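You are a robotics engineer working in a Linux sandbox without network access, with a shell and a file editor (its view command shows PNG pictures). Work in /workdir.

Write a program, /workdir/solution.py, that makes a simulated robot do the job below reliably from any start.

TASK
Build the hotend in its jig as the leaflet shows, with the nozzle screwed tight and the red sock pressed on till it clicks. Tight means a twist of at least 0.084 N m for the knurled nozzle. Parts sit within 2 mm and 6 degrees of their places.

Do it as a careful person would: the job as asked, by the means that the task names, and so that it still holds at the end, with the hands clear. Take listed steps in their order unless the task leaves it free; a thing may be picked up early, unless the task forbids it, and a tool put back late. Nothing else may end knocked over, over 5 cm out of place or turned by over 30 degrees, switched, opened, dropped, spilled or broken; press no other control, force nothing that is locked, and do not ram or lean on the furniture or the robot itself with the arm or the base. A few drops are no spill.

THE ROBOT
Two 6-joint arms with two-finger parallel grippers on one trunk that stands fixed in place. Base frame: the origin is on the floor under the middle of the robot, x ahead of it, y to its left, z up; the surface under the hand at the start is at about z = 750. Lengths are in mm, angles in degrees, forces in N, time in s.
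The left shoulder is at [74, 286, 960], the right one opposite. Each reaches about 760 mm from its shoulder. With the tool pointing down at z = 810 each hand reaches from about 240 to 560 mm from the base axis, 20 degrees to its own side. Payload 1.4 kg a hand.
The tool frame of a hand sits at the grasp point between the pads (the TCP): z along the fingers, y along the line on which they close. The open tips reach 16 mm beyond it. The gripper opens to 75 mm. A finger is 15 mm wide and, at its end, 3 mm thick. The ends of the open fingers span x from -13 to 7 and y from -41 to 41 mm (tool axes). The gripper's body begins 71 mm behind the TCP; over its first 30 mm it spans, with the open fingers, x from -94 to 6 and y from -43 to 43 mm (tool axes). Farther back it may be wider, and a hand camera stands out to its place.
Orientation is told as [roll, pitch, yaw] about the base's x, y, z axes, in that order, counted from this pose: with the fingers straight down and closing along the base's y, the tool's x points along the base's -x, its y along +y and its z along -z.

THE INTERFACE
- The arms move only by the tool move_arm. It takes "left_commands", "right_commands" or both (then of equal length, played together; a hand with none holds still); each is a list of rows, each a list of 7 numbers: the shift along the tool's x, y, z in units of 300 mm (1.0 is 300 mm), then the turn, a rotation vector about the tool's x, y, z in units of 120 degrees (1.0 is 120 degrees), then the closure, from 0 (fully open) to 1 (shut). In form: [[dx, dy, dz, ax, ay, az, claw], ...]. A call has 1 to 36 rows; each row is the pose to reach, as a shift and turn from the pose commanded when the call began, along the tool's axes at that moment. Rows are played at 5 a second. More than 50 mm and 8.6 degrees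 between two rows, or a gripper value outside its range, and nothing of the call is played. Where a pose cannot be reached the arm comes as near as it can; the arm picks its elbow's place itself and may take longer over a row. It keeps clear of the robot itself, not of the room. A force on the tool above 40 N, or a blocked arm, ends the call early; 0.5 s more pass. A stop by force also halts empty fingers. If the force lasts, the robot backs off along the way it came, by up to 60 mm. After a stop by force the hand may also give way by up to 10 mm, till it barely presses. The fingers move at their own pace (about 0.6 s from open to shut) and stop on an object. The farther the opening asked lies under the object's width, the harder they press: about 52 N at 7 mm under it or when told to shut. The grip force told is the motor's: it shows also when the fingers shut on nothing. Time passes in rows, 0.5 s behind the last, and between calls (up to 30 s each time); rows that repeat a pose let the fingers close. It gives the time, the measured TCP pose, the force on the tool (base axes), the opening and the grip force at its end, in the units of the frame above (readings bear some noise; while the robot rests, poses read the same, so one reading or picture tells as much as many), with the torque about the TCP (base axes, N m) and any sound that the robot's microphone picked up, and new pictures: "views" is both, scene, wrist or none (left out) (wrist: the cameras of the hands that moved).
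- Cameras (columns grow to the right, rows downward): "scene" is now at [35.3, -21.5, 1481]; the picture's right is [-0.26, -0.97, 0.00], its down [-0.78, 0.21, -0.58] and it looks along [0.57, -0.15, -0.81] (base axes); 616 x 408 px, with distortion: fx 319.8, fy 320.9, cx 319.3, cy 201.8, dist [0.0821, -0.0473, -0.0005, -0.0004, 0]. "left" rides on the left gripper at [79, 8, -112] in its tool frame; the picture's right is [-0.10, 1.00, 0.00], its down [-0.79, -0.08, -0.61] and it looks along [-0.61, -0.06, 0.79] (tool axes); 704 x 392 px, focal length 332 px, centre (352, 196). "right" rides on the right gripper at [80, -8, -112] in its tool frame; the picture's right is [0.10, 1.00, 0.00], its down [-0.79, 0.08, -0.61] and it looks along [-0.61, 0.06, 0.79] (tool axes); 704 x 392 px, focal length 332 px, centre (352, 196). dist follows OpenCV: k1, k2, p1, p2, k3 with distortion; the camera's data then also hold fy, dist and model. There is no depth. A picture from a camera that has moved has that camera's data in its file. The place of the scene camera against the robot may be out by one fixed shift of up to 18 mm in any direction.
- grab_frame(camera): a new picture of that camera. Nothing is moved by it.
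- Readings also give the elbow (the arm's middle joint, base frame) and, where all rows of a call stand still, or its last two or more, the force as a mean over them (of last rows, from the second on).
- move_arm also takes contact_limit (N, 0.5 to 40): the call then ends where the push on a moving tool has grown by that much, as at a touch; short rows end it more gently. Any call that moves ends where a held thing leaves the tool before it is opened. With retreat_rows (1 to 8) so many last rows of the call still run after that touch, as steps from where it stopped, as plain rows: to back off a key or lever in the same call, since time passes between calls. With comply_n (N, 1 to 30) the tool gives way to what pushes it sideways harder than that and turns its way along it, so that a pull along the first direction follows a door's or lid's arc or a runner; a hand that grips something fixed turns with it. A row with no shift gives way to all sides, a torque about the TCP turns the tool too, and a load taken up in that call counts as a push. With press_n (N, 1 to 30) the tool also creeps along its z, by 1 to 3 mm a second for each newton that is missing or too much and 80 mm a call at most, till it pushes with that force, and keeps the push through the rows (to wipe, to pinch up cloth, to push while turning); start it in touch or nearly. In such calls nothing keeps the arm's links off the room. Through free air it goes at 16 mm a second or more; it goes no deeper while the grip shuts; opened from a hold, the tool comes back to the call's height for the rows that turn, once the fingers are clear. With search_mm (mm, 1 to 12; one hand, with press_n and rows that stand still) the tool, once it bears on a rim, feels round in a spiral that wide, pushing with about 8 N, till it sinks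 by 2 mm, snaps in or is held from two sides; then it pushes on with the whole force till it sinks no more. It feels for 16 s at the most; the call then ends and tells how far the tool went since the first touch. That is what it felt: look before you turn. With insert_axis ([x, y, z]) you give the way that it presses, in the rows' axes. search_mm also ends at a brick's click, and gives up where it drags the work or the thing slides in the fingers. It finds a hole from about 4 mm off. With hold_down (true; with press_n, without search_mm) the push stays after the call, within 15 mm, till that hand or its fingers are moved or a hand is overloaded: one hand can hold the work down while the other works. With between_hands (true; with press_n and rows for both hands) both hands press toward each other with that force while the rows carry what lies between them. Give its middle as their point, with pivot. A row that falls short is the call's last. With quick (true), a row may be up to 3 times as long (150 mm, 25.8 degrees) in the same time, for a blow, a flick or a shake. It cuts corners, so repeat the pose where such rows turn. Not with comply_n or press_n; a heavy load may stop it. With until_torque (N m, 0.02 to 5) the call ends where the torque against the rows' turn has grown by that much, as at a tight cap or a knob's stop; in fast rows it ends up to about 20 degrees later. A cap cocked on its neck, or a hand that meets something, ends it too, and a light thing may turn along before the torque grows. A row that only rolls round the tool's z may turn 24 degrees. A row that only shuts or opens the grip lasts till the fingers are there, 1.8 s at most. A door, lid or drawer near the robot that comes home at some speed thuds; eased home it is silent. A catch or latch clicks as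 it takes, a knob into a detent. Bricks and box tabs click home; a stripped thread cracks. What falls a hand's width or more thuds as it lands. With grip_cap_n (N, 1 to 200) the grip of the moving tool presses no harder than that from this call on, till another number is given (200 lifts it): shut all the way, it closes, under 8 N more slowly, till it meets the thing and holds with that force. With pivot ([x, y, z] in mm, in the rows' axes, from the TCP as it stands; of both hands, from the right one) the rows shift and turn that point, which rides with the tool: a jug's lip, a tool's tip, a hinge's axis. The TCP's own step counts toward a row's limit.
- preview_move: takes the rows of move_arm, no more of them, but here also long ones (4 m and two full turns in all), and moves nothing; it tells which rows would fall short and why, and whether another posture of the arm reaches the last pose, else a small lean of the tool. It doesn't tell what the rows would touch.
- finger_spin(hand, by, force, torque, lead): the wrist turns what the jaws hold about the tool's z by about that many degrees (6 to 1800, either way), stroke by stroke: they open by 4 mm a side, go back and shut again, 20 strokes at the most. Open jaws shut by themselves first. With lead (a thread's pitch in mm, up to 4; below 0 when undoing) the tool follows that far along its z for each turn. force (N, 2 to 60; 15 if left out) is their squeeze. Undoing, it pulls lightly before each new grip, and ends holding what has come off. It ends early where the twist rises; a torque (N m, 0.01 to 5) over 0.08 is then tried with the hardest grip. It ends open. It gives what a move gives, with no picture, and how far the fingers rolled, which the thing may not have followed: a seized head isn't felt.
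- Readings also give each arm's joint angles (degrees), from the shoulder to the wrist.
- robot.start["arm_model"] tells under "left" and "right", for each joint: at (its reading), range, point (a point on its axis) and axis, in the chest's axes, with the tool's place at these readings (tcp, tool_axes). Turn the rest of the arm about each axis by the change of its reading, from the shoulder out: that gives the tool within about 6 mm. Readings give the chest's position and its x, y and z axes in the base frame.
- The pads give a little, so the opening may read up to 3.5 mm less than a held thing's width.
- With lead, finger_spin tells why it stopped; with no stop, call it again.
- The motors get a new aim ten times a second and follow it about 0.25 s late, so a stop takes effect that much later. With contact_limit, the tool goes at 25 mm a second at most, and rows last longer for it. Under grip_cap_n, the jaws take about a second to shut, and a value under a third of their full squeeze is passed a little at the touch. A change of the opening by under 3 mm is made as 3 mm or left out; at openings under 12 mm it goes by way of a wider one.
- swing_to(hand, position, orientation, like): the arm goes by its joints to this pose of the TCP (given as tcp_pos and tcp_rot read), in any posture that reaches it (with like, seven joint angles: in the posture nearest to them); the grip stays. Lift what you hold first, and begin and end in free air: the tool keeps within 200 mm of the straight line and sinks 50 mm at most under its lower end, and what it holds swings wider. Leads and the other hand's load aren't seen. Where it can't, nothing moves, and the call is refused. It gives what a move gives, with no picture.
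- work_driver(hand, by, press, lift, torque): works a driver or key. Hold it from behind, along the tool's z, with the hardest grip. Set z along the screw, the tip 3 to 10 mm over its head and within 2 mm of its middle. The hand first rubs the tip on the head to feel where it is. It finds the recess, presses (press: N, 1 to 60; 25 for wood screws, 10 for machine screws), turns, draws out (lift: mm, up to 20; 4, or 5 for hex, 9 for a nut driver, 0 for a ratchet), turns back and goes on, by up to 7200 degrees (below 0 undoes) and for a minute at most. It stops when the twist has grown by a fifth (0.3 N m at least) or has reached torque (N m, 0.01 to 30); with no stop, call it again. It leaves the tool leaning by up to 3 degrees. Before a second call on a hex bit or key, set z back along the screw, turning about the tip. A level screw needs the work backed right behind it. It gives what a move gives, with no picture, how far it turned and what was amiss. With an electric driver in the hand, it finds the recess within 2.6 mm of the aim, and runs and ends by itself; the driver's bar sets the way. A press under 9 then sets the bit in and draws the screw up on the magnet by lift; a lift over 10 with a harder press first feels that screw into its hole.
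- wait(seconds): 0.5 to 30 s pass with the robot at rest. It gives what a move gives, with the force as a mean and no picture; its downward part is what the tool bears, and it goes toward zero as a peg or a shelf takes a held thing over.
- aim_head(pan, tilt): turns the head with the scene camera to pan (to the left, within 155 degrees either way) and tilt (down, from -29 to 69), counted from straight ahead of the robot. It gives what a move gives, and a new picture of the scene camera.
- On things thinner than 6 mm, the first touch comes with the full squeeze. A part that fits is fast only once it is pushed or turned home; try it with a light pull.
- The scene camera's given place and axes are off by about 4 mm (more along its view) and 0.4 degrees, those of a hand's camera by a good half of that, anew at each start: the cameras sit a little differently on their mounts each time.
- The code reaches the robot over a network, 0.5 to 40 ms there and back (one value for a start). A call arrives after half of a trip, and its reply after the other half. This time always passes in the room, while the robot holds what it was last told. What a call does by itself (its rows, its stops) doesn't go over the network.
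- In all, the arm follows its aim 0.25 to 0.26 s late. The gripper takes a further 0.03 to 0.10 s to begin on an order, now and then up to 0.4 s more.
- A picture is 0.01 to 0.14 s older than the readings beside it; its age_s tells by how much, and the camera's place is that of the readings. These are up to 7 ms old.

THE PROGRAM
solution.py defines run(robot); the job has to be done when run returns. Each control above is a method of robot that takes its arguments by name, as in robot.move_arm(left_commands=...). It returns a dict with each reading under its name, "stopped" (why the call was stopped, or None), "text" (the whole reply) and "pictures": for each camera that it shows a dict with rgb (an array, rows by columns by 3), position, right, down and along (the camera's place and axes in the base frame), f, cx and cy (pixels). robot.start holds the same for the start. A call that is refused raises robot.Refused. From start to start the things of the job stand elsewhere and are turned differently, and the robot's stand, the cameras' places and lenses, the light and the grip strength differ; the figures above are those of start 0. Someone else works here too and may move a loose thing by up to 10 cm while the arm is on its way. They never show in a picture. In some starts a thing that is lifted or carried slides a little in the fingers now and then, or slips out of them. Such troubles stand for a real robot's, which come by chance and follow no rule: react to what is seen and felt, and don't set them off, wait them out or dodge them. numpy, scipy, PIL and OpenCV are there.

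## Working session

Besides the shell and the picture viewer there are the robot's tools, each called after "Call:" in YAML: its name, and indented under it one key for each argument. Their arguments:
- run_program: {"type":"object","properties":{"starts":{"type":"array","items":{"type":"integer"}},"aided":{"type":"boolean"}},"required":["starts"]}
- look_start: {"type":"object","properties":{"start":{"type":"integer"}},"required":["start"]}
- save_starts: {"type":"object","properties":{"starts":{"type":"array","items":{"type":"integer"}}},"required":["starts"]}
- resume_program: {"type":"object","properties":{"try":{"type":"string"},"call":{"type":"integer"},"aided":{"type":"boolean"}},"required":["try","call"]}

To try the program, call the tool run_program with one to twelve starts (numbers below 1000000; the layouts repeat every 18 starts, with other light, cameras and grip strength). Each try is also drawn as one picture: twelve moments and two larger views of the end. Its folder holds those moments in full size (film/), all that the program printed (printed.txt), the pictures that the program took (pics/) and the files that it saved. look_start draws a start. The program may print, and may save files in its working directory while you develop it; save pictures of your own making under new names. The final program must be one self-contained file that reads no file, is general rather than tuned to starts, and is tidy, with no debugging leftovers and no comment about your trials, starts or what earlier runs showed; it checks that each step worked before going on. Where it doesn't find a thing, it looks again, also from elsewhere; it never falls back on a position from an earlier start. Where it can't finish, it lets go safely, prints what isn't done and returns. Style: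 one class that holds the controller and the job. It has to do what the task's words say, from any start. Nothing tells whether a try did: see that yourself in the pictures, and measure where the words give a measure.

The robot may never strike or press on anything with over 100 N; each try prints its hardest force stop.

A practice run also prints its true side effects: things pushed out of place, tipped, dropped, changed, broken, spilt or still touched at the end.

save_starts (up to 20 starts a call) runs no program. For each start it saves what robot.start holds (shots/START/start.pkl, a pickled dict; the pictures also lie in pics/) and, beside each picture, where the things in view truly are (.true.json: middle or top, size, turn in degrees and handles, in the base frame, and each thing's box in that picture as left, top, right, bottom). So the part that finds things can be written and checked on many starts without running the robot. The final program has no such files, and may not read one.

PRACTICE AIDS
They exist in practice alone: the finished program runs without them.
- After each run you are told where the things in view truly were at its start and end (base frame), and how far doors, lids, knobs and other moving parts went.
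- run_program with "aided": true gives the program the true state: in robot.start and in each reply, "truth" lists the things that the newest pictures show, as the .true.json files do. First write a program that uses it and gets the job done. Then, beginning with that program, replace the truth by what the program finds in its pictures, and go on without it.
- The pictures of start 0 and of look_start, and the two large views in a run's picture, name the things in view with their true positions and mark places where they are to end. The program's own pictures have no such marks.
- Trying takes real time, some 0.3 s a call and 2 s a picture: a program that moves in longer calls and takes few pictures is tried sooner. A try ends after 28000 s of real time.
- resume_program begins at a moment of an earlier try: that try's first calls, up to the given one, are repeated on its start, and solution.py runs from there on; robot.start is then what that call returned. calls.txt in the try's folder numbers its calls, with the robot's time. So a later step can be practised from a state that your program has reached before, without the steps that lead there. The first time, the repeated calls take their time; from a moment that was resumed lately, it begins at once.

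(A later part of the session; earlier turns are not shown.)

```bash
cd /workdir; sed -n 1,420p src/g_job.py
```

```text
from f_plan import *

FLIGHT = BENCH + 130
OTHER = {'left': 'right', 'right': 'left'}
PINCH = np.array([-2.0, 0.0, 11.0])
THREAD_PITCH = 1.0
# The job is given up after so much effort (1 a step, 5 a step that fails) or time (s).
MOST_EFFORT, MOST_TIME = 120, 2700
# A held part is always seen from the same side, so that the error in its distance does not average out.
HELD_DEPTH_ERROR = 3.5
# The twists (N m) that end a stroke: while the nozzle is run down, tightened and tested.
TWISTS = (0.12, 0.3, 0.11)
# How far behind and beside its aim a part is set down, try after try, and whether it is slid in at a cant.
PECKS = ((0, 0, False), (0, 0, True), (1, 0, False), (0, 1, True), (0, -1, True), (-1, 0, False), (2, 0, True),
         (0.5, 1.5, False), (0.5, -1.5, False), (-2, 0, True))


class Trouble(Exception):
    """A step that did not work out."""


class Assembler:
    """The controller and the job: it finds the parts with the hand cameras and builds the hotend from them."""

    def __init__(self, robot):
        self.robot, start = robot, robot.start
        self.stands = {hand: frame(np.array(start['arm_model'][hand]['point'][0]) * [1, 1, 0] + start['chest position'])
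                       for hand in SIDES}
        self.belief = Belief(self.stands)
        self.turned, self.tight, self.clicked, self.fumbles, self.letdowns = 0, False, False, [], []
        self.note(start)
        self.aim, self.claw, self.white = dict(self.belief.joints), dict.fromkeys(SIDES, 0.0), {}
        self.trust, self.station, self.surveyed = dict.fromkeys(LOOKS, LOST), X * 400, False
        self.hand, self.grasp, self.take_anew, self.unchecked = 'left', None, False, None
        for hand in SIDES:
            picture = start['pictures'][hand]
            axes = Rotation.from_matrix(np.array([picture[axis] for axis in ('right', 'down', 'along')]).T).as_matrix()
            mount = inverse(self.reading(hand)) @ frame(picture['position'], axes)
            self.belief.put((hand, 'camera'), mount, spread(1.3, 1.3, 3.5, 0.2, 0.2, 0.2, mount[:3, :3]), hand)
            self.white[hand] = np.median(picture['rgb'][20:120].reshape(-1, 3), 0)

    # ---- What is known ----

    def reading(self, hand):
        turned = Rotation.from_euler('xyz', self.reply[hand + '_tcp_rot'], degrees=True).as_matrix()
        return frame(self.reply[hand + '_tcp_pos'], turned @ DOWN)

    def width(self, hand):
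        return self.reply[hand + '_width']

    def note(self, reply):
        """Take in the readings of a reply, and notice if the sock clicks or the held part is gone."""
        self.reply, name = reply, self.held()
        self.clicked |= self.tight and any(sound in str(reply.get('heard')) for sound in ('snap', 'click'))
        for hand in SIDES:
            self.belief.arm_read(hand, solve(hand, inverse(self.stands[hand]) @ self.reading(hand)))
        if not name or self.width(self.hand) > 3:
            return
        if np.linalg.norm(self.astray(name)) < 6:
            self.take_as_seated(name)
        else:
            self.belief.put(name, upright([*self.centre(name)[:2], BENCH]), spread(*[5] * 6))
            self.trust[name] = LOST

    def take_as_seated(self, name):
        """Believe, till that is checked, that a part has dropped into its seat."""
        part, self.unchecked = PARTS[name], name
        self.belief.put(name, frame(part.seat + Z * part.proud), spread(*[0.3] * 6), part.support)

    def held(self):
        return next((name for name in PARTS if self.belief.parents.get(name) in SIDES), None)

    def seated(self):
        return [name for name, part in PARTS.items() if self.belief.parents.get(name) == part.support]

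    def known(self, *without):
        return [name for name in LOOKS if self.trust[name] >= SURE and name not in without]

    def centre(self, name):
        return apply(self.belief.pose(name), LOOKS[name].centre)

    def seat_of(self, name):
        return self.belief.pose(PARTS[name].support) @ frame(PARTS[name].seat)

    def height(self, name):
        """How far a part is above its seat."""
        return (inverse(self.seat_of(name)) @ self.belief.pose(name))[2, 3]

    def astray(self, name):
        """How far a part is beside its seat."""
        return offset(self.belief.pose(name), self.seat_of(name))[:3] * [1, 1, 0]

    def terrain(self, *without):
        return Terrain({name: self.belief.pose(name) for name in SHAPES if name not in without
                        and (self.trust[name] > LIKELY or name in FLOORS and name in self.belief.values)}, self.station)

    # ---- Moving ----

    def moved(self, hand, aim, reply, may_stop=False):
        """Take in the reply to a move, and make sure that the move went through with what the hand held."""
        name = self.held()
        self.note(reply)
        self.aim[hand] = self.belief.joints[hand] if reply['stopped'] else aim
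        self.belief.flex[hand] = (self.belief.joints[hand] - self.aim[hand]) * FLEX
        if name != self.held():
            raise Trouble(f'the {name} slipped out of the fingers')
        if reply['stopped'] and not may_stop:
            raise Trouble(f'the arm was stopped: {reply["stopped"]}')

    def play(self, hand, aims, width=None, **options):
        """Send joint aims as rows, with more rows between those that lie far apart."""
        if width is not None:
            self.claw[hand] = float(np.clip(1 - width / OPENING, 0, 1))
        path = [self.aim[hand]]
        for aim in aims:
            step = offset(links(hand, aim)[0], links(hand, path[-1])[0])
            count = int(max(np.linalg.norm(step[:3]) / 30, np.linalg.norm(step[3:]) / (7 * DEGREE))) + 1
            path += list(np.linspace(path[-1], aim, count + 1)[1:])
        for first in range(1, len(path), 36):
            batch, start = path[first:first + 36], inverse(links(hand, self.aim[hand])[0])
            steps = [start @ links(hand, aim)[0] for aim in batch]
            rows = [[*map(float, np.r_[step[:3, 3] / 300, np.degrees(rotvec(step[:3, :3])) / 120]), self.claw[hand]]
                    for step in steps]
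            reply = self.robot.move_arm(**{hand + '_commands': rows}, views='none', **options)
            self.moved(hand, batch[-1], reply, 'until_torque' in options)
            if reply['stopped']:
                return

    def aims_along(self, hand, poses):
        """Joint aims that lead the tool through true poses, each joint led by its lag and slack."""
        place, aim, aims = self.belief.joints[hand] + self.belief.slack[hand], self.aim[hand], []
        for pose in poses:
            wanted = self.belief.joints_for(hand, pose)
            way, sign = np.abs(wanted - place), np.sign(wanted - place)
            moves, led = way > 0.07 * DEGREE, wanted + sign * (SLACK + lag(wanted, sign > 0))
            led += sign * np.clip(sign * (aim - led) + 0.7 * way, 0, WIND_UP)
            aim = np.clip(np.where(moves, led, aim), *JOINT_RANGE)
            place = np.where(moves, wanted, place)
            aims.append(aim)
        return aims

    def follow(self, hand, poses, width=None, push=0.0, **options):
        """Lead the tool through true poses, its fingertips pushing down with a force."""
        aims = [aim + give(hand, aim, apply(links(hand, aim)[0], PINCH), -Z * push) for aim in self.aims_along(hand, poses)]
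        self.play(hand, aims + aims[-1:], width, **options)

    def line(self, hand, goal, pace=12.0, width=None):
        """Lead the tool straight to a true pose, by `pace` mm a row."""
        here = self.belief.pose(hand)
        way = offset(goal, here)
        count = int(np.clip(max(np.linalg.norm(way[:3]), np.linalg.norm(way[3:]) * 150) / pace + 1, 1, 24))
        self.follow(hand, [nudged(here, way * k / count) for k in range(1, count + 1)], width)

    def lift(self, hand, height):
        self.line(hand, self.raised(hand, self.belief.pose(hand), height), 6)

    def settle(self, hand, goal, tolerance, tries=4):
        """Lead the tool to a pose, and make up for what it falls short. Tells whether nothing held it up."""
        lowest = np.inf
        for _ in range(tries):
            self.line(hand, goal, 8)
            miss = offset(self.belief.pose(hand), goal)[:3]
            if np.linalg.norm(miss * [1, 1, 0.6]) < tolerance or 3.5 < lowest < miss[2] + 1:
                break
            lowest = min(lowest, miss[2])
        return miss[2] < 3.5

    def grip(self, hand, width, **options):
        self.play(hand, [self.aim[hand]] * 2, width, **options)

    def relax(self, hand):
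        """Bring the aim to where the arm is, so that it presses on nothing."""
        self.play(hand, [self.belief.joints[hand]] * 2)

    def swing(self, hand, goal):
        """Go to a true pose by the joints, through free air; row by row where the robot finds no way itself."""
        aim = np.clip(self.belief.joints_for(hand, goal), *JOINT_RANGE)
        pose = self.stands[hand] @ links(hand, aim)[0]
        turned = Rotation.from_matrix(pose[:3, :3] @ DOWN).as_euler('xyz', degrees=True)
        try:
            reply = self.robot.swing_to(hand=hand, position=pose[:3, 3].tolist(), orientation=turned.tolist(),
                                        like=np.insert(np.degrees(aim), 2, 0).tolist())
        except self.robot.Refused:
            rows = int(np.abs(aim - self.aim[hand]).max() / (5 * DEGREE)) + 1
            self.play(hand, np.linspace(self.aim[hand], aim, rows + 1)[1:])
        else:
            self.moved(hand, aim, reply)

    def extent(self, hand, pose):
        """Points on the hand and on what it holds, with the tool at a pose."""
        name, spread_out = self.held(), np.outer(np.sign(BACKS[:, 1]), Y) * self.width(hand) / 2
        load = apply(self.belief.values[name], SHAPES[name].corners) if name and hand == self.hand else np.zeros((0, 3))
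        return np.r_[hull(hand, pose[None], self.belief.joints_for(hand, pose)[None])[0], apply(pose, np.r_[BACKS + spread_out, load])]

    def raised(self, hand, pose, height):
        """A pose lifted by so much, out from under the leaflet and, where it is high, drawn back to stay in reach."""
        inward = unit((self.stands[hand] - pose)[:3, 3] * [1, 1, 0])
        pose = shifted(pose, Z * height + inward * 0.35 * max(height - 30, 0))
        return shifted(pose, X * np.clip(before_leaflet(self.station, self.extent(hand, pose)).min() - 6, -1.2 * height, 0))

    def aloft(self, hand, pose):
        """The pose from which the tool comes down to a given one: over all the parts, and in front of all the gear."""
        pose = self.raised(hand, pose, max(FLIGHT - pose[2, 3], 0))
        return shifted(pose, -X * overreach(self.station, self.extent(hand, pose)))

    def route(self, hand, start, goal, splits=2):
        """The poses to swing through so that the hand sags no lower and bulges no farther ahead than at the ends."""
        joints = np.linspace(*solve(hand, inverse(self.stands[hand]) @ np.array([start, goal])), 13)
        poses = np.array([self.stands[hand] @ links(hand, each)[0] for each in joints])
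        faults = np.c_[overreach(self.station, hull(hand, poses, joints)), -poses[:, 2, 3]]
        faults = np.maximum(faults - faults[[0, -1]].max(0), 0)
        k = (faults @ [1, 0.4]).argmax()
        if not splits or faults[k] @ [1, 0.4] < 4:
            return [goal]
        via = shifted(poses[k], [-1.3 * faults[k, 0] - 15, 0, 1.3 * faults[k, 1]])
        return self.route(hand, start, via, splits - 1) + self.route(hand, via, goal, splits - 1)

    def fly(self, hand, goal):
        """Rise, and swing to a high pose."""
        here = self.belief.pose(hand)
        if np.linalg.norm(offset(above := self.aloft(hand, here), here)) > 10:
            self.line(hand, above, 25)
        for pose in self.route(hand, self.belief.pose(hand), goal):
            self.swing(hand, pose)

    def park(self, hand):
        rest = hand_pose([240, -SIDES[hand] * 420, 960], -SIDES[hand] * 33)
        if np.linalg.norm(offset(rest, self.belief.pose(hand))[:3]) > 40:
            self.fly(hand, rest)

    def travel(self, hand, goal, width=None):
        """Bring the tool to a pose, passing over all that stands on the bench, with the other arm out of the way."""
        self.park(OTHER[hand])
        self.hand = hand
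        self.fly(hand, self.aloft(hand, goal))
        self.line(hand, goal, 20, width)

    # ---- Seeing ----

    def look(self):
        hand = self.hand
        view = View(self.robot.grab_frame(camera=hand)['pictures'][hand], self.white[hand])
        view.camera, view.fingers = (hand, 'camera'), fingers(self.width(hand))
        return view

    def calibrate(self, hand):
        """Find where a hand's camera truly sits, from the fingers as it sees them at three openings."""
        self.hand, views = hand, []
        for width in (OPENING, 35, 0):
            self.grip(hand, width)
            views.append(self.look())
        expected, _, covariance = self.belief.relative(hand, (hand, 'camera'))
        self.belief.learn(hand, (hand, 'camera'), *match_fingers(views, expected, covariance))

    def view_of(self, target, distance, aside, hands=SIDES, lean=15):
        """A picture of a point from about that far and that side, by the hand that gets there best; or None."""
        terrain, choices = self.terrain(self.held()), []
        pitches, beyond, shares = lattice(np.arange(-lean, -56, -5), [0, 30, 60], [0, 0.5, 1]).T
        for hand in [self.hand] if self.held() else hands:
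            outward, eye = (target - self.stands[hand][:3, 3])[:2], self.belief.values[hand, 'camera'][:3, 3]
            yaws = aside + shares * np.degrees(np.arctan2(*outward[::-1]))
            poses = np.array([hand_pose(target, yaw, pitch) @ frame(-eye - turn(Y, -20) @ Z * (distance + more))
                              for yaw, pitch, more in zip(yaws, pitches, beyond)])
            costs = self.costs(terrain, hand, poses) + beyond / 30 + shares
            choices.append((costs.min() + 0.5 * (hand != self.hand) + np.hypot(*outward) / 120, hand, poses[costs.argmin()]))
        cost, hand, pose = min(choices, key=lambda choice: choice[0])
        if cost < 12:
            self.travel(hand, pose, None if self.held() else 0)
            return self.look()
        return None

    def shapes_in(self, view, names):
        """The fingers and the named things, as shapes with their poses against the camera."""
        camera = inverse(self.belief.pose(view.camera))
        return [(shape, camera @ self.belief.pose(key))
                for shape, key in [(view.fingers, self.hand), *[(SHAPES[name], name) for name in names]]]

    def unrest(self, name):
        """The covariances of how far a thing may drift between two looks, and of how far a jolt may take it."""
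        parent, value = self.belief.parents[name], self.belief.values[name]
        pivot = PINCH - value[:3, 3] if parent in SIDES else value[:3, :3] @ LOOKS[name].centre
        if name in FLOORS:
            sizes = (0.15, 0.15, 0, 0, 0, 0.15), (6, 6, 0, 0, 0, 5)
        elif parent in SIDES:
            sizes = (0.2, 0.05, 0.2, 0.1, 0.5, 0.1), (3, 0.2, 3, 1.5, 10, 1.5)
        else:
            sizes = ((0.05, 0.05, 0, 0, 0, 0), (2, 2, 4, 7, 7, 3)) if parent else ([0.1] * 6, (4, 4, 1, 5, 5, 10))
        return [about(pivot, spread(*size)) for size in sizes]

    def shape_of(self, name):
        """A thing's shape; that of the soft sock is squashed while the fingers hold it."""
        if name == self.held() == 'sock':
            return Shape(*SHAPES[name].skins_at(np.diag([1, min((self.width(self.hand) + 0.5) / self.grasp.width, 1), 1, 1])))
        return SHAPES[name]

    def learn(self, view, name, fit, steady=False):
        """Take in a fit, the less so the weaker it is; the tray's round rim shows no sharp edges. A fit that comes as
        a surprise tells of a jolt or, if the thing is held steady by its seat, is wrong."""
        weight = np.clip((fit.score - LOOKS[name].least) / 0.4, 0.3, 1) ** 2 / (25 if name == 'tray' else 1)
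        expected, _, covariance = self.belief.relative(name, view.camera)
        miss, noise, ray = offset(fit.seen, expected), np.linalg.inv(fit.evidence * weight), np.r_[unit(fit.seen[:3, 3]), 0 * Z]
        if name == self.held():
            noise += np.outer(ray, ray) * HELD_DEPTH_ERROR ** 2
        if miss @ np.linalg.solve(covariance + noise, miss) > 25:
            if steady:
                return
            self.belief.loosen(name, self.unrest(name)[1])
            if name == 'jig':
                self.belief.doubt_arm(self.hand)
        self.belief.learn(name, view.camera, fit.seen, np.linalg.inv(noise))
        if name in PARTS and not self.belief.parents[name]:
            self.ground(name)

    def floor(self, points):
        """The height of what lies under points: the bench, the tray's floor or the jig's base."""
        return BENCH + np.max([self.over(name, points) * FLOORS[name][2] for name in FLOORS], 0)

    def ground(self, name):
        """Learn from the fact that a loose part, unless it lies on the jig or the gear, touches the floor with a corner."""
        pose = self.belief.pose(name)
        corners = apply(pose, SHAPES[name].corners)
        gaps = corners[:, 2] - self.floor(corners)
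        if abs(gaps.min()) < 8 and self.odds(name, corners).min() > 0.8:
            rise = np.r_[Z, np.cross(corners[gaps.argmin()] - pose[:3, 3], Z)]
            self.belief.learn(name, None, shifted(pose, -Z * gaps.min()), np.outer(rise, rise) / 0.5 ** 2)

    def track(self, view, name, in_doubt=False):
        """Look for a thing where it is expected, or where a jolt may have taken it, and learn from what is seen.
        Gives the fit's score above the least, or None where too little of the thing is in sight to tell."""
        (drift, jolt), steady = self.unrest(name), name in self.seated() and not in_doubt
        self.belief.loosen(name, drift)
        expected, jacobian, covariance = self.belief.relative(name, view.camera)
        if (distance := np.linalg.norm(expected[:3, 3])) > reach_of_sight(name):
            return None
        shape, others, own = self.shape_of(name), self.shapes_in(view, self.known(name)), jacobian[:, self.belief.slot(name)]
        fit, least = match(view, shape, expected, covariance, others), LOOKS[name].least
        if fit.share and (in_doubt or fit.score < 2.6 and not steady):
            wide = match(view, shape, expected, covariance + own @ jolt @ own.T + spread(2, 2, 2, 1, 1, 1), others, 60)
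            fit = wide if wide.score > max(fit.score + 0.1, least + 0.25, 2) else fit
        if fit.score > least:
            self.learn(view, name, fit, steady)
        return fit.score - least if fit.score > least or fit.share > 0.45 and distance < CLOSE else None

    def missing(self, view, *names):
        """Track things in a view. True where some of them should show in it, and none does."""
        scores = [score for name in dict.fromkeys(names) if (score := self.track(view, name)) is not None]
        return bool(scores) and max(scores) < -0.1

    def over(self, name, points):
        """Whether points lie over the tray or the jig."""
        if self.trust[name] < SURE:
            return np.zeros(points.shape[:-1], bool)
        return (np.abs(apply(inverse(self.belief.pose(name)), points)[..., :2]) < FLOORS[name][:2]).all(-1)

    def odds(self, name, places):
        """How likely a thing is to be at these places: most so on the tray, least so on the jig or among the gear."""
        if name == 'tray':
            return np.interp(places[..., 0], [560, 640], [1, 0])
        x, y = np.moveaxis(places[..., :2] - self.station[:2], -1, 0)
        free = np.interp(x, [58, 72, 130, 135], [1, 0.6, 0.5, 0])
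        for near, _, right, left, top in GEAR:
            free = free * ((top < 20) | (x < near + 10) | (y < right) | (y > left))
        if name == 'jig':
            return np.where(self.over('tray', places), 0.2, free)
        return np.select([self.over('tray', places), self.over('jig', places)], [1, 0.3], 0.85 * free)

    def merit(self, view, name, fit, rest):
        """The trust that a fit deserves, given where and how it has the thing lie."""
        centre = apply(rest, LOOKS[name].centre)
        odds, letdowns = self.odds(name, centre), sum(other == name and np.linalg.norm(place - centre) < 30
                                                      for other, place in self.letdowns)
        if name == 'nozzle' and rest[2, 2] > 0.9:
            odds *= np.linalg.norm(apply(self.belief.pose('tray'), STANDING_KNURL) - centre) < 11
        if name == 'ring':
            holders = apply(view.room @ self.belief.pose('tray'), HOLDERS)
            odds *= np.linalg.norm(np.cross(holders, unit(apply(fit.seen, LOOKS[name].centre))), axis=1).min() > 9.5
        toppled = name != 'nozzle' and rest[2, 2] < 0.8
        return fit.score - LOOKS[name].par - 0.5 * (1 - odds) - 0.15 * (toppled + min(letdowns, 2)) if odds else LOST

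    def spots(self, view, name, riders):
        """The places of a view at which to search for a thing: those of its colour, and where it was last."""
        places = patches(view, name, self.shapes_in(view, self.known(name, *FLOORS, *riders)), self.odds(name, AREA))
        if name in self.belief.values and np.linalg.norm(apply(view.room, self.centre(name))) < reach_of_sight(name):
            places.append(self.centre(name))
        return places

    def seek(self, view, name, places=None):
        """Search a view for a thing (the jig with all that sits in it), everywhere or about some places. Take up the
        best fit if it deserves more trust than the thing has, and tell whether it does."""
        view.room, _, view.doubt = self.belief.relative(None, view.camera)
        riders = self.seated() if name == 'jig' else []
        shape = Shape(*SHAPES[name].skins, *[skin for part in riders
                                             for skin in SHAPES[part].skins_at(self.belief.relative(part, name)[0])])
        floor = self.floor if name in PARTS else lambda point: BENCH

        others, best = self.shapes_in(view, self.known(name, *riders)), (max(self.trust[name] + 0.08, LIKELY), None, None)
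        room, nod = view.room, 1.3 * np.sqrt(view.doubt[3, 3]) / DEGREE
        for tilt in (0, -nod, nod) if name in FLOORS and nod > 2 else (0,):
            view.room = frame(rotation=turn(X, tilt)) @ room
            for place in places or self.spots(view, name, riders):
                fits = [(self.merit(view, name, fit, rest), fit, rest) for fit, rest in search(view, name, shape, place, others, floor)]
                best = max([best, *fits], key=lambda each: each[0])
                if best[0] > CERTAIN:
                    break
        trust, fit, rest = best
        if fit:
            # The fan's faces look alike: its label is on the one that faces the front of the tray at first.
            if name == 'fan' and rest[:3, 1] @ self.belief.pose(name if name in self.belief.values else 'tray')[:3, 1] < 0:
                rest, fit = rest @ upright(0 * Z, 180), fit._replace(seen=fit.seen @ upright(0 * Z, 180))
            self.belief.put(name, rest, rest_spread(name, rest, 30, 30))
            self.learn(view, name, fit)
            self.trust[name] = trust
        return bool(fit)

    def scan(self, view, names):
        """Check that loose things still are where they were, and search the view for those that aren't certain."""
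        for name in names:
            if self.belief.parents.get(name) or name != 'tray' and self.trust['tray'] < SURE:
                continue
            if self.trust[name] >= SURE and self.missing(view, name, *(self.seated() if name == 'jig' else [])):
```

```bash
cd /workdir; sed -n 420,840p src/g_job.py
```

```text
            if self.trust[name] >= SURE and self.missing(view, name, *(self.seated() if name == 'jig' else [])):
                self.trust[name] = LOST
            if self.trust[name] < CERTAIN:
                self.seek(view, name)
            if not self.surveyed and self.trust['tray'] >= SURE:
                self.station = self.centre('tray')

    def survey(self):
        """Have each hand find its camera's place and look over the bench, then look closer at the tray's ends."""
        for hand in SIDES:
            self.park(hand)
            self.calibrate(hand)
            if view := self.view_of(np.array([465, -120 * SIDES[hand], BENCH]), 380, 0, [hand]):
                self.scan(view, FLOORS)
        for name in FLOORS:
            if self.trust[name] < SURE:
                self.find(name)
        for along in (-100, 100):
            if view := self.view_of(apply(self.belief.pose('tray'), X * along), 230, 0):
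                self.scan(view, LOOKS)
        self.surveyed = True

    def lookouts(self, name):
        """Points at which to look for a thing, the likeliest first, each with a distance and a side."""
        near = 330 if name in FLOORS else 230
        if name in self.belief.values:
            yield from ((self.centre(name), near, aside) for aside in (0, 35, -35))
        if name in FLOORS:
            yield from ((np.array([470, y, BENCH]), 380, 0) for y in ((60, -220) if name == 'tray' else (-220, 60)))
        else:
            yield from ((apply(self.belief.pose('tray'), X * along), near, aside) for aside in (30, -30) for along in (-110, 110))
        last = self.centre(name) if name in self.belief.values else self.station
        points = sorted(lattice([480, 330], range(-400, 351, 150), [BENCH]), key=lambda point: np.linalg.norm(point - last))
        yield from ((point, near, aside) for aside in (0, 30) for point in points)

    def find(self, name):
        """Look from one place after another till a thing is found."""
        self.trust[name] = LOST
        for count, lookout in enumerate(list(self.lookouts(name))):
            if view := self.view_of(*lookout):
                self.scan(view, FLOORS if name in FLOORS else LOOKS)
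            if self.trust[name] >= SURE or count >= 5 and self.trust[name] > LIKELY:
                self.trust[name] = max(self.trust[name], SURE)
                return
        self.letdowns = []
        raise Trouble(f'the {name} is nowhere to be seen')

    def distrust(self, name):
        """Have a part searched for anew, with less faith in the place at which it seemed to be."""
        self.trust[name] = LOST
        self.letdowns.append((name, self.centre(name)))

    def inspect(self, name):
        """Look closely at a loose part from several sides, till two views running agree on how it lies."""
        agreed = misses = 0
        for aside in (-30, 30, 0, -60, 60, -15, 15):
            if not (view := self.view_of(self.centre(name), 205, aside)):
                continue
            self.scan(view, [other for other in LOOKS if other != name])
            if min(self.trust[floor] for floor in FLOORS) < SURE:
                raise Trouble('the tray or the jig is not where it was')
            score = self.track(view, name) or LOST
            self.trust[name] = score + LOOKS[name].least - LOOKS[name].par
            if self.seek(view, name, [self.centre(name)] if score > 0 else None):
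                agreed = 1
            elif score > 0:
                agreed += 1
            else:
                misses += 1
            if agreed == 2:
                self.trust[name] = max(self.trust[name], SURE)
                return
            if misses == 2:
                break
        self.distrust(name)
        raise Trouble(f'the {name} is not where it seemed to be')

    def check_jig(self, view, *names):
        """Track the jig and some parts in it, and make sure that it still stands where it did. Gives what isn't seen."""
        scores = {name: self.track(view, name) for name in dict.fromkeys(('jig', *self.seated()[1:2], *names))}
        unseen = [name for name, score in scores.items() if score is not None and score < -0.1]
        if unseen and all(score is None or name in unseen for name, score in scores.items()):
            self.trust['jig'] = LOST
            raise Trouble('the jig is not where it was')
        return unseen

    def recheck(self):
        """Have the topmost part checked once more, after something went wrong above it."""
        self.unchecked = self.seated()[-1] if self.seated() and not self.clicked else None

    def confirm(self, name):
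        """Make sure that a part sits in its place. Views from several sides each tell yes or no, till two agree."""
        part, sits, lies = PARTS[name], 0, []
        meant = frame(part.seat + Z * np.clip(self.height(name), 0, part.proud))
        for aside in (None, -30, 30, 0):
            if view := self.look() if aside is None else self.view_of(self.centre(name), 205, aside, lean=30):
                self.check_jig(view, part.support)
                self.belief.loosen(name, spread(0.4, 0.4, 2, 1, 1, 1))
                score, off = self.track(view, name, True), offset(self.belief.values[name], meant)
                if (score or 0) > 0 and np.linalg.norm(off[:3] / [1.8, 1.8, 1.8 + part.proud]) < 1 and np.linalg.norm(off[3:5]) < 5 * DEGREE:
                    sits += 1
                elif score is not None:
                    lies.append((score, self.belief.pose(name)))
                self.belief.put(name, meant, spread(0.3, 0.3, 0.2, 0.3, 0.3, 0.7), part.support)
            if 2 in (sits, len(lies)):
                break
        self.unchecked = None
        if sits <= len(lies):
            pose = max(lies, key=lambda each: each[0], default=(0, self.belief.pose(name)))[1]
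            self.belief.put(name, pose, rest_spread(name, pose, 2, 4))
            self.turned, self.tight = (0, False) if name == 'nozzle' else (self.turned, self.tight)
            if not self.turned:
                self.recheck()
            raise Trouble(f'the {name} does not sit in its place')

    # ---- Planning ----

    def costs(self, terrain, hand, poses, widths=0.0, gaps=0.0):
        """The price of each tool pose, counting the reach to it and to a hover above it, and grasps that failed there."""
        costs, usable = np.full(len(poses), np.inf), np.flatnonzero((poses[:, 2, 2] < -0.25) & (np.abs(poses[:, 2, 1]) < 0.6))
        joints, hover = (self.belief.joints_for(hand, poses[usable] + np.outer([0, 0, rise, 0], [0, 0, 0, 1])) for rise in (0, 30))
        room = np.minimum(leeway(joints), leeway(hover) + 1)
        usable, joints, hover, room = (each[room > 1.5] for each in (usable, joints, hover, room))
        if len(usable):
            poses, widths, gaps = (each[usable] for each in (poses, *np.broadcast_arrays(widths, gaps, costs)[:2]))
            lean = np.degrees(np.arctan2(poses[:, 2, 0], -poses[:, 2, 2]))
            stretch = 0.08 / np.sin((hover[:, 2] - STRAIGHT) / 2) ** 2
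            fumbled = sum(3 * np.exp(-np.square((poses - fumble)[:, :3] / [0.6, 0.6, 0.6, 8]).sum((1, 2))) for fumble in self.fumbles)
            costs[usable] = (terrain.cost(hand, poses, joints, widths, gaps) + 5 / room + stretch + fumbled
                             + ((lean + 10) / 40) ** 2 + (poses[:, 2, 1] / 0.2) ** 2)
        return costs

    def options(self, terrain, name, grasps, pose):
        """For each hand and grasp, the lowest price of holding a part at a pose, and the tool pose that has it."""
        poses = ways_round(name, pose)[None] @ np.array([grasp.pose for grasp in grasps])[:, None]
        widths, gaps = np.repeat([(grasp.width, grasp.gap) for grasp in grasps], poses.shape[1], 0).T
        costs = np.array([self.costs(terrain, hand, poses.reshape(-1, 4, 4), widths, gaps).reshape(poses.shape[:2]) for hand in SIDES])
        return costs.min(2), poses[np.arange(len(grasps)), costs.argmin(2)]

    def plan(self, name):
        """The next move of a part on its way to its seat: hand, grasp, tool poses at both ends, and the stage on
        which it is put down (None for the seat)."""
        grasps, terrain = grasps_of(name), self.terrain(name)
        if self.held():
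            grasps.insert(0, self.grasp._replace(pose=inverse(self.belief.values[name])))
        own = np.array([3 + grasp.cost for grasp in grasps])
        start, takes = self.options(terrain, name, grasps, self.belief.pose(name))
        if self.held():
            start[:] = np.inf
            start[list(SIDES).index(self.hand), 0] = 0
        places = [shifted(self.seat_of(name), Z * PARTS[name].short)]
        onward = np.array([np.inf if self.take_anew or name != self.undone()[0] else 0])
        costs, puts = (each[None] for each in self.options(terrain, name, grasps, places[0]))
        if (start + own + costs).min() + onward[0] > 9:
            stages, risks = zip(*stages_of(name, terrain))
            places += stages
            costs, puts = (np.array(each) for each in zip(*[self.options(terrain, name, grasps, shifted(place, Z * 2 * bool(k)))
                                                             for k, place in enumerate(places)]))
            hops = np.array([(costs + own + each).min((1, 2)) for each in costs[1:]])
            direct = np.r_[0, hops[:, 0] + risks]
            onward = np.r_[onward, np.minimum((hops + direct).min(1), 100) + risks]
        total = start + own + costs + onward[:, None, None]
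        place, side, k = np.unravel_index(total.argmin(), total.shape)
        if not total.min() < (200 if self.held() else 55):
            if not self.held():
                self.distrust(name)
            raise Trouble(f'no grasp of the {name} is in reach')
        self.total = total.min(), start[side, k], costs[place, side, k], onward[place]  # DEV
        return list(SIDES)[side], grasps[k], takes[side, k], puts[place, side, k], places[place] if place else None

    def tool_for(self, name, place, near):
        """The tool pose that has the held part at a place, the way round that comes nearest to a given pose."""
        poses = ways_round(name, place) @ inverse(self.belief.values[name])
        return poses[np.einsum('kij,ij->k', poses[:, :3, :3], near[:3, :3]).argmax()]

    def at_knurl(self, yaw, pitch):
        knurl = apply(self.belief.pose('nozzle'), PARTS['nozzle'].grips[0][2])
        return hand_pose(knurl - Z * 0.1 * pitch, yaw, pitch) @ frame([1, 0, -13.5])

    def stroke(self):
        """The hand, its lean and the yaws of the best clockwise stroke round the nozzle."""
        terrain, yaws, choices = self.terrain('nozzle', 'core', 'ring'), np.arange(200, -201, -6), []
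        for hand in SIDES:
            for pitch in range(0, -41, -5):
                poses = np.array([self.at_knurl(yaw, pitch) for yaw in yaws])
                costs = self.costs(terrain, hand, poses, 12.6, 9.4)
                for count in range(8, 31, 2):
                    worst = sliding_window_view(costs, count).max(1)
                    choices.append((worst.min() + 60 / count - pitch / 8, hand, pitch, yaws[worst.argmin():][:count]))
        cost, *best = min(choices, key=lambda choice: choice[0])
        if not cost < 25:
            raise Trouble('the nozzle is out of reach')
        return best

    # ---- The steps of the job ----

    def pick(self, name):
        """Take up a loose part, with a grasp that gets it on its way to its seat."""
        self.inspect(name)
        self.take_anew = False
        hand, self.grasp, take, _, _ = self.plan(name)
        hold = inverse(self.belief.pose(name)) @ take
        self.travel(hand, self.raised(hand, take, 55), self.grasp.width + self.grasp.gap)
        for height, tolerance in ((18, 1.2), (0, 0.8)):
            view = self.look()
            self.track(view, 'tray')
            if self.missing(view, name):
                raise Trouble(f'the {name} is not where it was')
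            clear = self.settle(hand, self.raised(hand, self.belief.pose(name) @ hold, height), tolerance, 2 if height else 4)
        if clear:
            self.grip(hand, 0, grip_cap_n=PARTS[name].squeeze)
        if not (clear and (-10 if name == 'sock' else -3) < self.width(hand) - self.grasp.width < 1):
            self.fumbles.append(self.belief.pose(name) @ hold)
            if self.width(hand) < 3:
                self.distrust(name)
            raise Trouble(f'the fingers did not close on the {name} as meant')
        reached = inverse(self.belief.pose(name) @ hold) @ self.belief.pose(hand)
        value = inverse(self.grasp.pose @ frame(reached[:3, 3] * [1, 0, 1], turn(Y, np.degrees(rotvec(reached[:3, :3])[1]))))
        self.belief.put(name, value, about(PINCH - value[:3, 3], spread(1.2, 0.3, 1.2, 1, 3, 1)), hand)
        self.relax(hand)
        self.lift(hand, 30)
        self.take_anew = self.missing(self.look(), name)

    def deliver(self, name):
        """Bring the held part to its seat or, where it has to be taken anew for that, to the free bench."""
        hand, _, _, put, stage = self.plan(name)
        if stage is None:
            self.insert(name, hand, put)
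            self.relax(hand)
            self.take_as_seated(name)
        else:
            self.travel(hand, self.tool_for(name, shifted(stage, Z * 35), put))
            self.track(self.look(), name)
            self.settle(hand, self.tool_for(name, shifted(stage, Z * 4), put), 1.5)
            self.line(hand, self.tool_for(name, shifted(stage, -Z * 2), put), 2)
            self.relax(hand)
            self.belief.put(name, stage, rest_spread(name, stage, 2, 5))
            if self.take_anew and not self.turned:
                self.recheck()
        self.grip(hand, self.grasp.width + min(self.grasp.gap, 10))
        self.lift(hand, 25)

    def insert(self, name, hand, put):
        """Lower the held part into its seat. Where it bears on a rim, lift it, aim anew and feel for the gap."""
        part, joints = PARTS[name], self.belief.joints_for(hand, put)
        slide = drift(hand, joints, apply(links(hand, joints)[0], PINCH))
        ahead, left = unit(slide), np.cross(Z, unit(slide))

        def at(height, back=0.0, aside=0.0, cant=0.0):
            shift = Z * height + left * aside - ahead * back
            return self.tool_for(name, nudged(self.seat_of(name), np.r_[shift, left * cant * DEGREE]), put)

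        def look_again(slip):
            self.belief.loosen(name, self.unrest(name)[0] * slip ** 2)
            view = self.look()
            if part.support in self.check_jig(view, part.support) and slip > 2 and name in ('core', 'nozzle'):
                self.take_anew = True
                raise Trouble(f'the {part.support} is not seen in its place')
            unseen, shift = self.missing(view, name), offset(inverse(self.belief.values[name]), self.grasp.pose)
            if unseen and slip > 2 or np.linalg.norm(shift[:3]) > 10 or np.linalg.norm(shift[3:]) > 20 * DEGREE:
                self.take_anew = True
                raise Trouble(f'the {name} has shifted in the fingers')

        level, misses, behind = part.entry, 0, min(np.linalg.norm(slide), 1) * 0.6
        self.travel(hand, at(level + 30))
        look_again(4)
        self.settle(hand, at(level + 5), 1.2, 2)
        look_again(1)
        self.settle(hand, at(level + 3, behind), 0.8)
        may_cant = part.cant and leeway(self.belief.joints_for(hand, at(level + 3, 0, 0, part.cant))) > 1
        while misses < len(PECKS):
            low, (back, aside, canted) = max(level - 6, part.short - 4), PECKS[misses]
            if canted := canted and may_cant and level > part.entry - 1:
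                start, end = (back + 3, aside, part.cant), (back - 5, aside, part.cant)
                sweep = [*np.linspace(start, end, 7)[1:], *np.linspace(end, [0, 0, 0], 5)]
            else:
                start = (back + behind, aside)
                sweep = [(start[0], aside + 4 * np.sin(k * np.pi / 3)) for k in range(1, 7) if misses]
            if misses:
                self.relax(hand)
                self.settle(hand, at(level + 3, *start), 0.8, 3)
            if not canted and self.height(name) > level + 1:
                self.follow(hand, [at(height, *start) for height in np.linspace(self.height(name), level - 3, 4)[1:]])
            if canted or self.astray(name) @ ahead + start[0] < 3 or self.height(name) < level - 1.5:
                self.follow(hand, [at(height, *start) for height in np.linspace(self.height(name), low, 4)[1:]]
                            + [at(low, *step) for step in sweep])
            if misses % 2 or self.height(name) < part.short + 1.2:
                look_again(2)
            if self.height(name) < part.short + (2.8 if misses and (part.entry > 6 or np.linalg.norm(self.astray(name)) < 1.3) else 1.2):
                return
            if self.height(name) < level - 2.2:
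                level, misses, behind = self.height(name), 0, 0.5
            else:
                misses, behind = misses + 1, behind if canted else np.clip((self.astray(name) @ ahead + start[0]) / 2, 0, 2.5)
        self.take_anew = True
        raise Trouble(f'the {name} does not go in')

    def screw(self):
        """Turn the nozzle by its knurl, stroke by stroke, till it is down and a stroke ends on the twist. Then give it
        a short firm turn, and test it: one more stroke has to end on the twist."""
        hand, pitch, yaws = self.stroke()
        yaw, firm = yaws[len(yaws) // 2], 0
        self.travel(hand, shifted(self.at_knurl(yaw, pitch), Z * 30), 22)
        for height in (12, 0):
            self.check_jig(self.look(), 'core', 'nozzle')
            self.settle(hand, shifted(self.at_knurl(yaw, pitch), Z * height), 1.0, 2)
        for _ in range(round(3200 / np.ptp(yaws)) + 3):
            self.follow(hand, [self.at_knurl(back, pitch) for back in yaws[yaws >= yaw - 3][::-1]])
            self.belief.loosen('nozzle', spread(0, 0, 0.3, 0, 0, 0))
            self.check_jig(self.look(), 'core', 'nozzle')
            self.settle(hand, self.at_knurl(yaws[0], pitch), 1.0, 2)
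            self.grip(hand, 0, grip_cap_n=48)
            if self.width(hand) < 9:
                self.recheck()
                raise Trouble('the fingers missed the knurl')
            self.follow(hand, [self.at_knurl(each, pitch) for each in (yaws[1:9] if firm == 1 else yaws[1:])], push=4,
                        until_torque=TWISTS[firm])
            stopped, heading = self.reply['stopped'], -self.belief.pose(hand)[:2, 0]
            yaw = yaws[0] - np.clip((yaws[0] + 30 - np.degrees(np.arctan2(*heading[::-1]))) % 360 - 30, 0, np.ptp(yaws))
            self.turned += max(yaws[0] - yaw, 60)
            sunk = np.clip(self.height('nozzle'), 0, (yaws[0] - yaw) / 360 * THREAD_PITCH)
            self.belief.values['nozzle'] = shifted(self.belief.values['nozzle'], -Z * sunk)
            down = self.height('nozzle') < 3.5 and self.turned / 360 * THREAD_PITCH > PARTS['nozzle'].proud - 1
            firm += bool(down and (stopped or firm == 1))
            self.relax(hand)
            self.grip(hand, 22)
            if firm == len(TWISTS):
                self.tight = True
                self.belief.values['nozzle'] = frame(PARTS['nozzle'].seat)
                self.lift(hand, 25)
                return
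        raise Trouble('the nozzle does not get tight')

    def press(self):
        """Press the sock on with the fingertips, harder and harder till it clicks."""
        top = Z * SHAPES['sock'].corners[:, 2].max()
        grasps = [Grasp(hand_pose(top, 0, pitch) @ frame([-5 if pitch else 1, 0, -16]), 12, 0, -pitch / 8)
                  for pitch in range(0, -41, -5)]
        costs, poses = self.options(self.terrain('sock', 'nozzle'), 'sock', grasps, self.belief.pose('sock'))
        side, k = np.unravel_index((costs + [grasp.cost for grasp in grasps]).argmin(), costs.shape)
        if not costs[side, k] < 25:
            raise Trouble('the sock is out of reach')
        hand, hold = list(SIDES)[side], inverse(self.belief.pose('sock')) @ poses[side, k]
        self.travel(hand, shifted(poses[side, k], Z * 25), 12)
        self.check_jig(self.look(), 'sock')
        self.settle(hand, shifted(self.belief.pose('sock') @ hold, Z * 3), 0.8)
        aim = self.aims_along(hand, [self.belief.pose('sock') @ hold])[0]
        newton = give(hand, aim, apply(links(hand, aim)[0], [-grasps[k].pose[0, 3], 0, 16]), -Z)
        for force in range(4, 45, 4):
            self.play(hand, [aim + newton * (force - less) for less in (3, 2, 1, 0, 0)])
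            if self.clicked:
                break
        self.play(hand, [aim + newton * less for less in np.linspace(force, 0, 8)])
        self.lift(hand, 25)
        if not self.clicked:
            self.recheck()
            raise Trouble('the sock does not click')

    def back_off(self):
        """Take the pressure off after a step that went wrong, and get the hand clear."""
        self.relax(self.hand)
        if not self.held():
            self.grip(self.hand, self.width(self.hand) + 10)
        if self.belief.pose(self.hand)[2, 3] < FLIGHT + 20:
            self.lift(self.hand, 45)

    def undone(self):
        """What is left of the job, in its order."""
        steps = [name for name in PARTS if name not in self.seated()]
        if not self.tight:
            steps.insert(len(steps) - ('sock' in steps), 'screw')
        return steps + ([] if self.clicked else ['press'])

    def advance(self):
        """Do the next thing that the job calls for."""
        step = self.held() or self.undone()[0]
        lost = [name for name in (*FLOORS, step) if self.trust.get(name, SURE) < SURE]
        if not self.surveyed:
            self.survey()
        elif lost:
            self.find(lost[0])
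        elif self.unchecked:
            self.confirm(self.unchecked)
        elif step in PARTS:
            (self.deliver if self.held() else self.pick)(step)
        else:
            (self.screw if step == 'screw' else self.press)()

    def attempt(self, action, *arguments):
        """Carry out an action, and tell whether it went through."""
        try:
            action(*arguments)
        except (Trouble, self.robot.Refused) as trouble:
            print(f'Setback: {trouble}')
            return False
        return True

    def build(self):
        effort = 0
        while self.undone() and effort < MOST_EFFORT and self.reply['time'] < MOST_TIME:
            effort += 1
            if not self.attempt(self.advance):
                effort += 4
                self.attempt(self.back_off)
        if self.held():
            self.take_anew = True
            self.attempt(self.deliver, self.held())
        for hand in SIDES:
            self.attempt(self.park, hand)
        names = {'screw': 'screwing the nozzle tight', 'press': 'pressing the sock on'}
        left = [names.get(step, f'fitting the {step}') for step in self.undone()]
        print('Not done: ' + ', '.join(left) if left else 'The hotend is built.')


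def run(robot):
    Assembler(robot).build()
```

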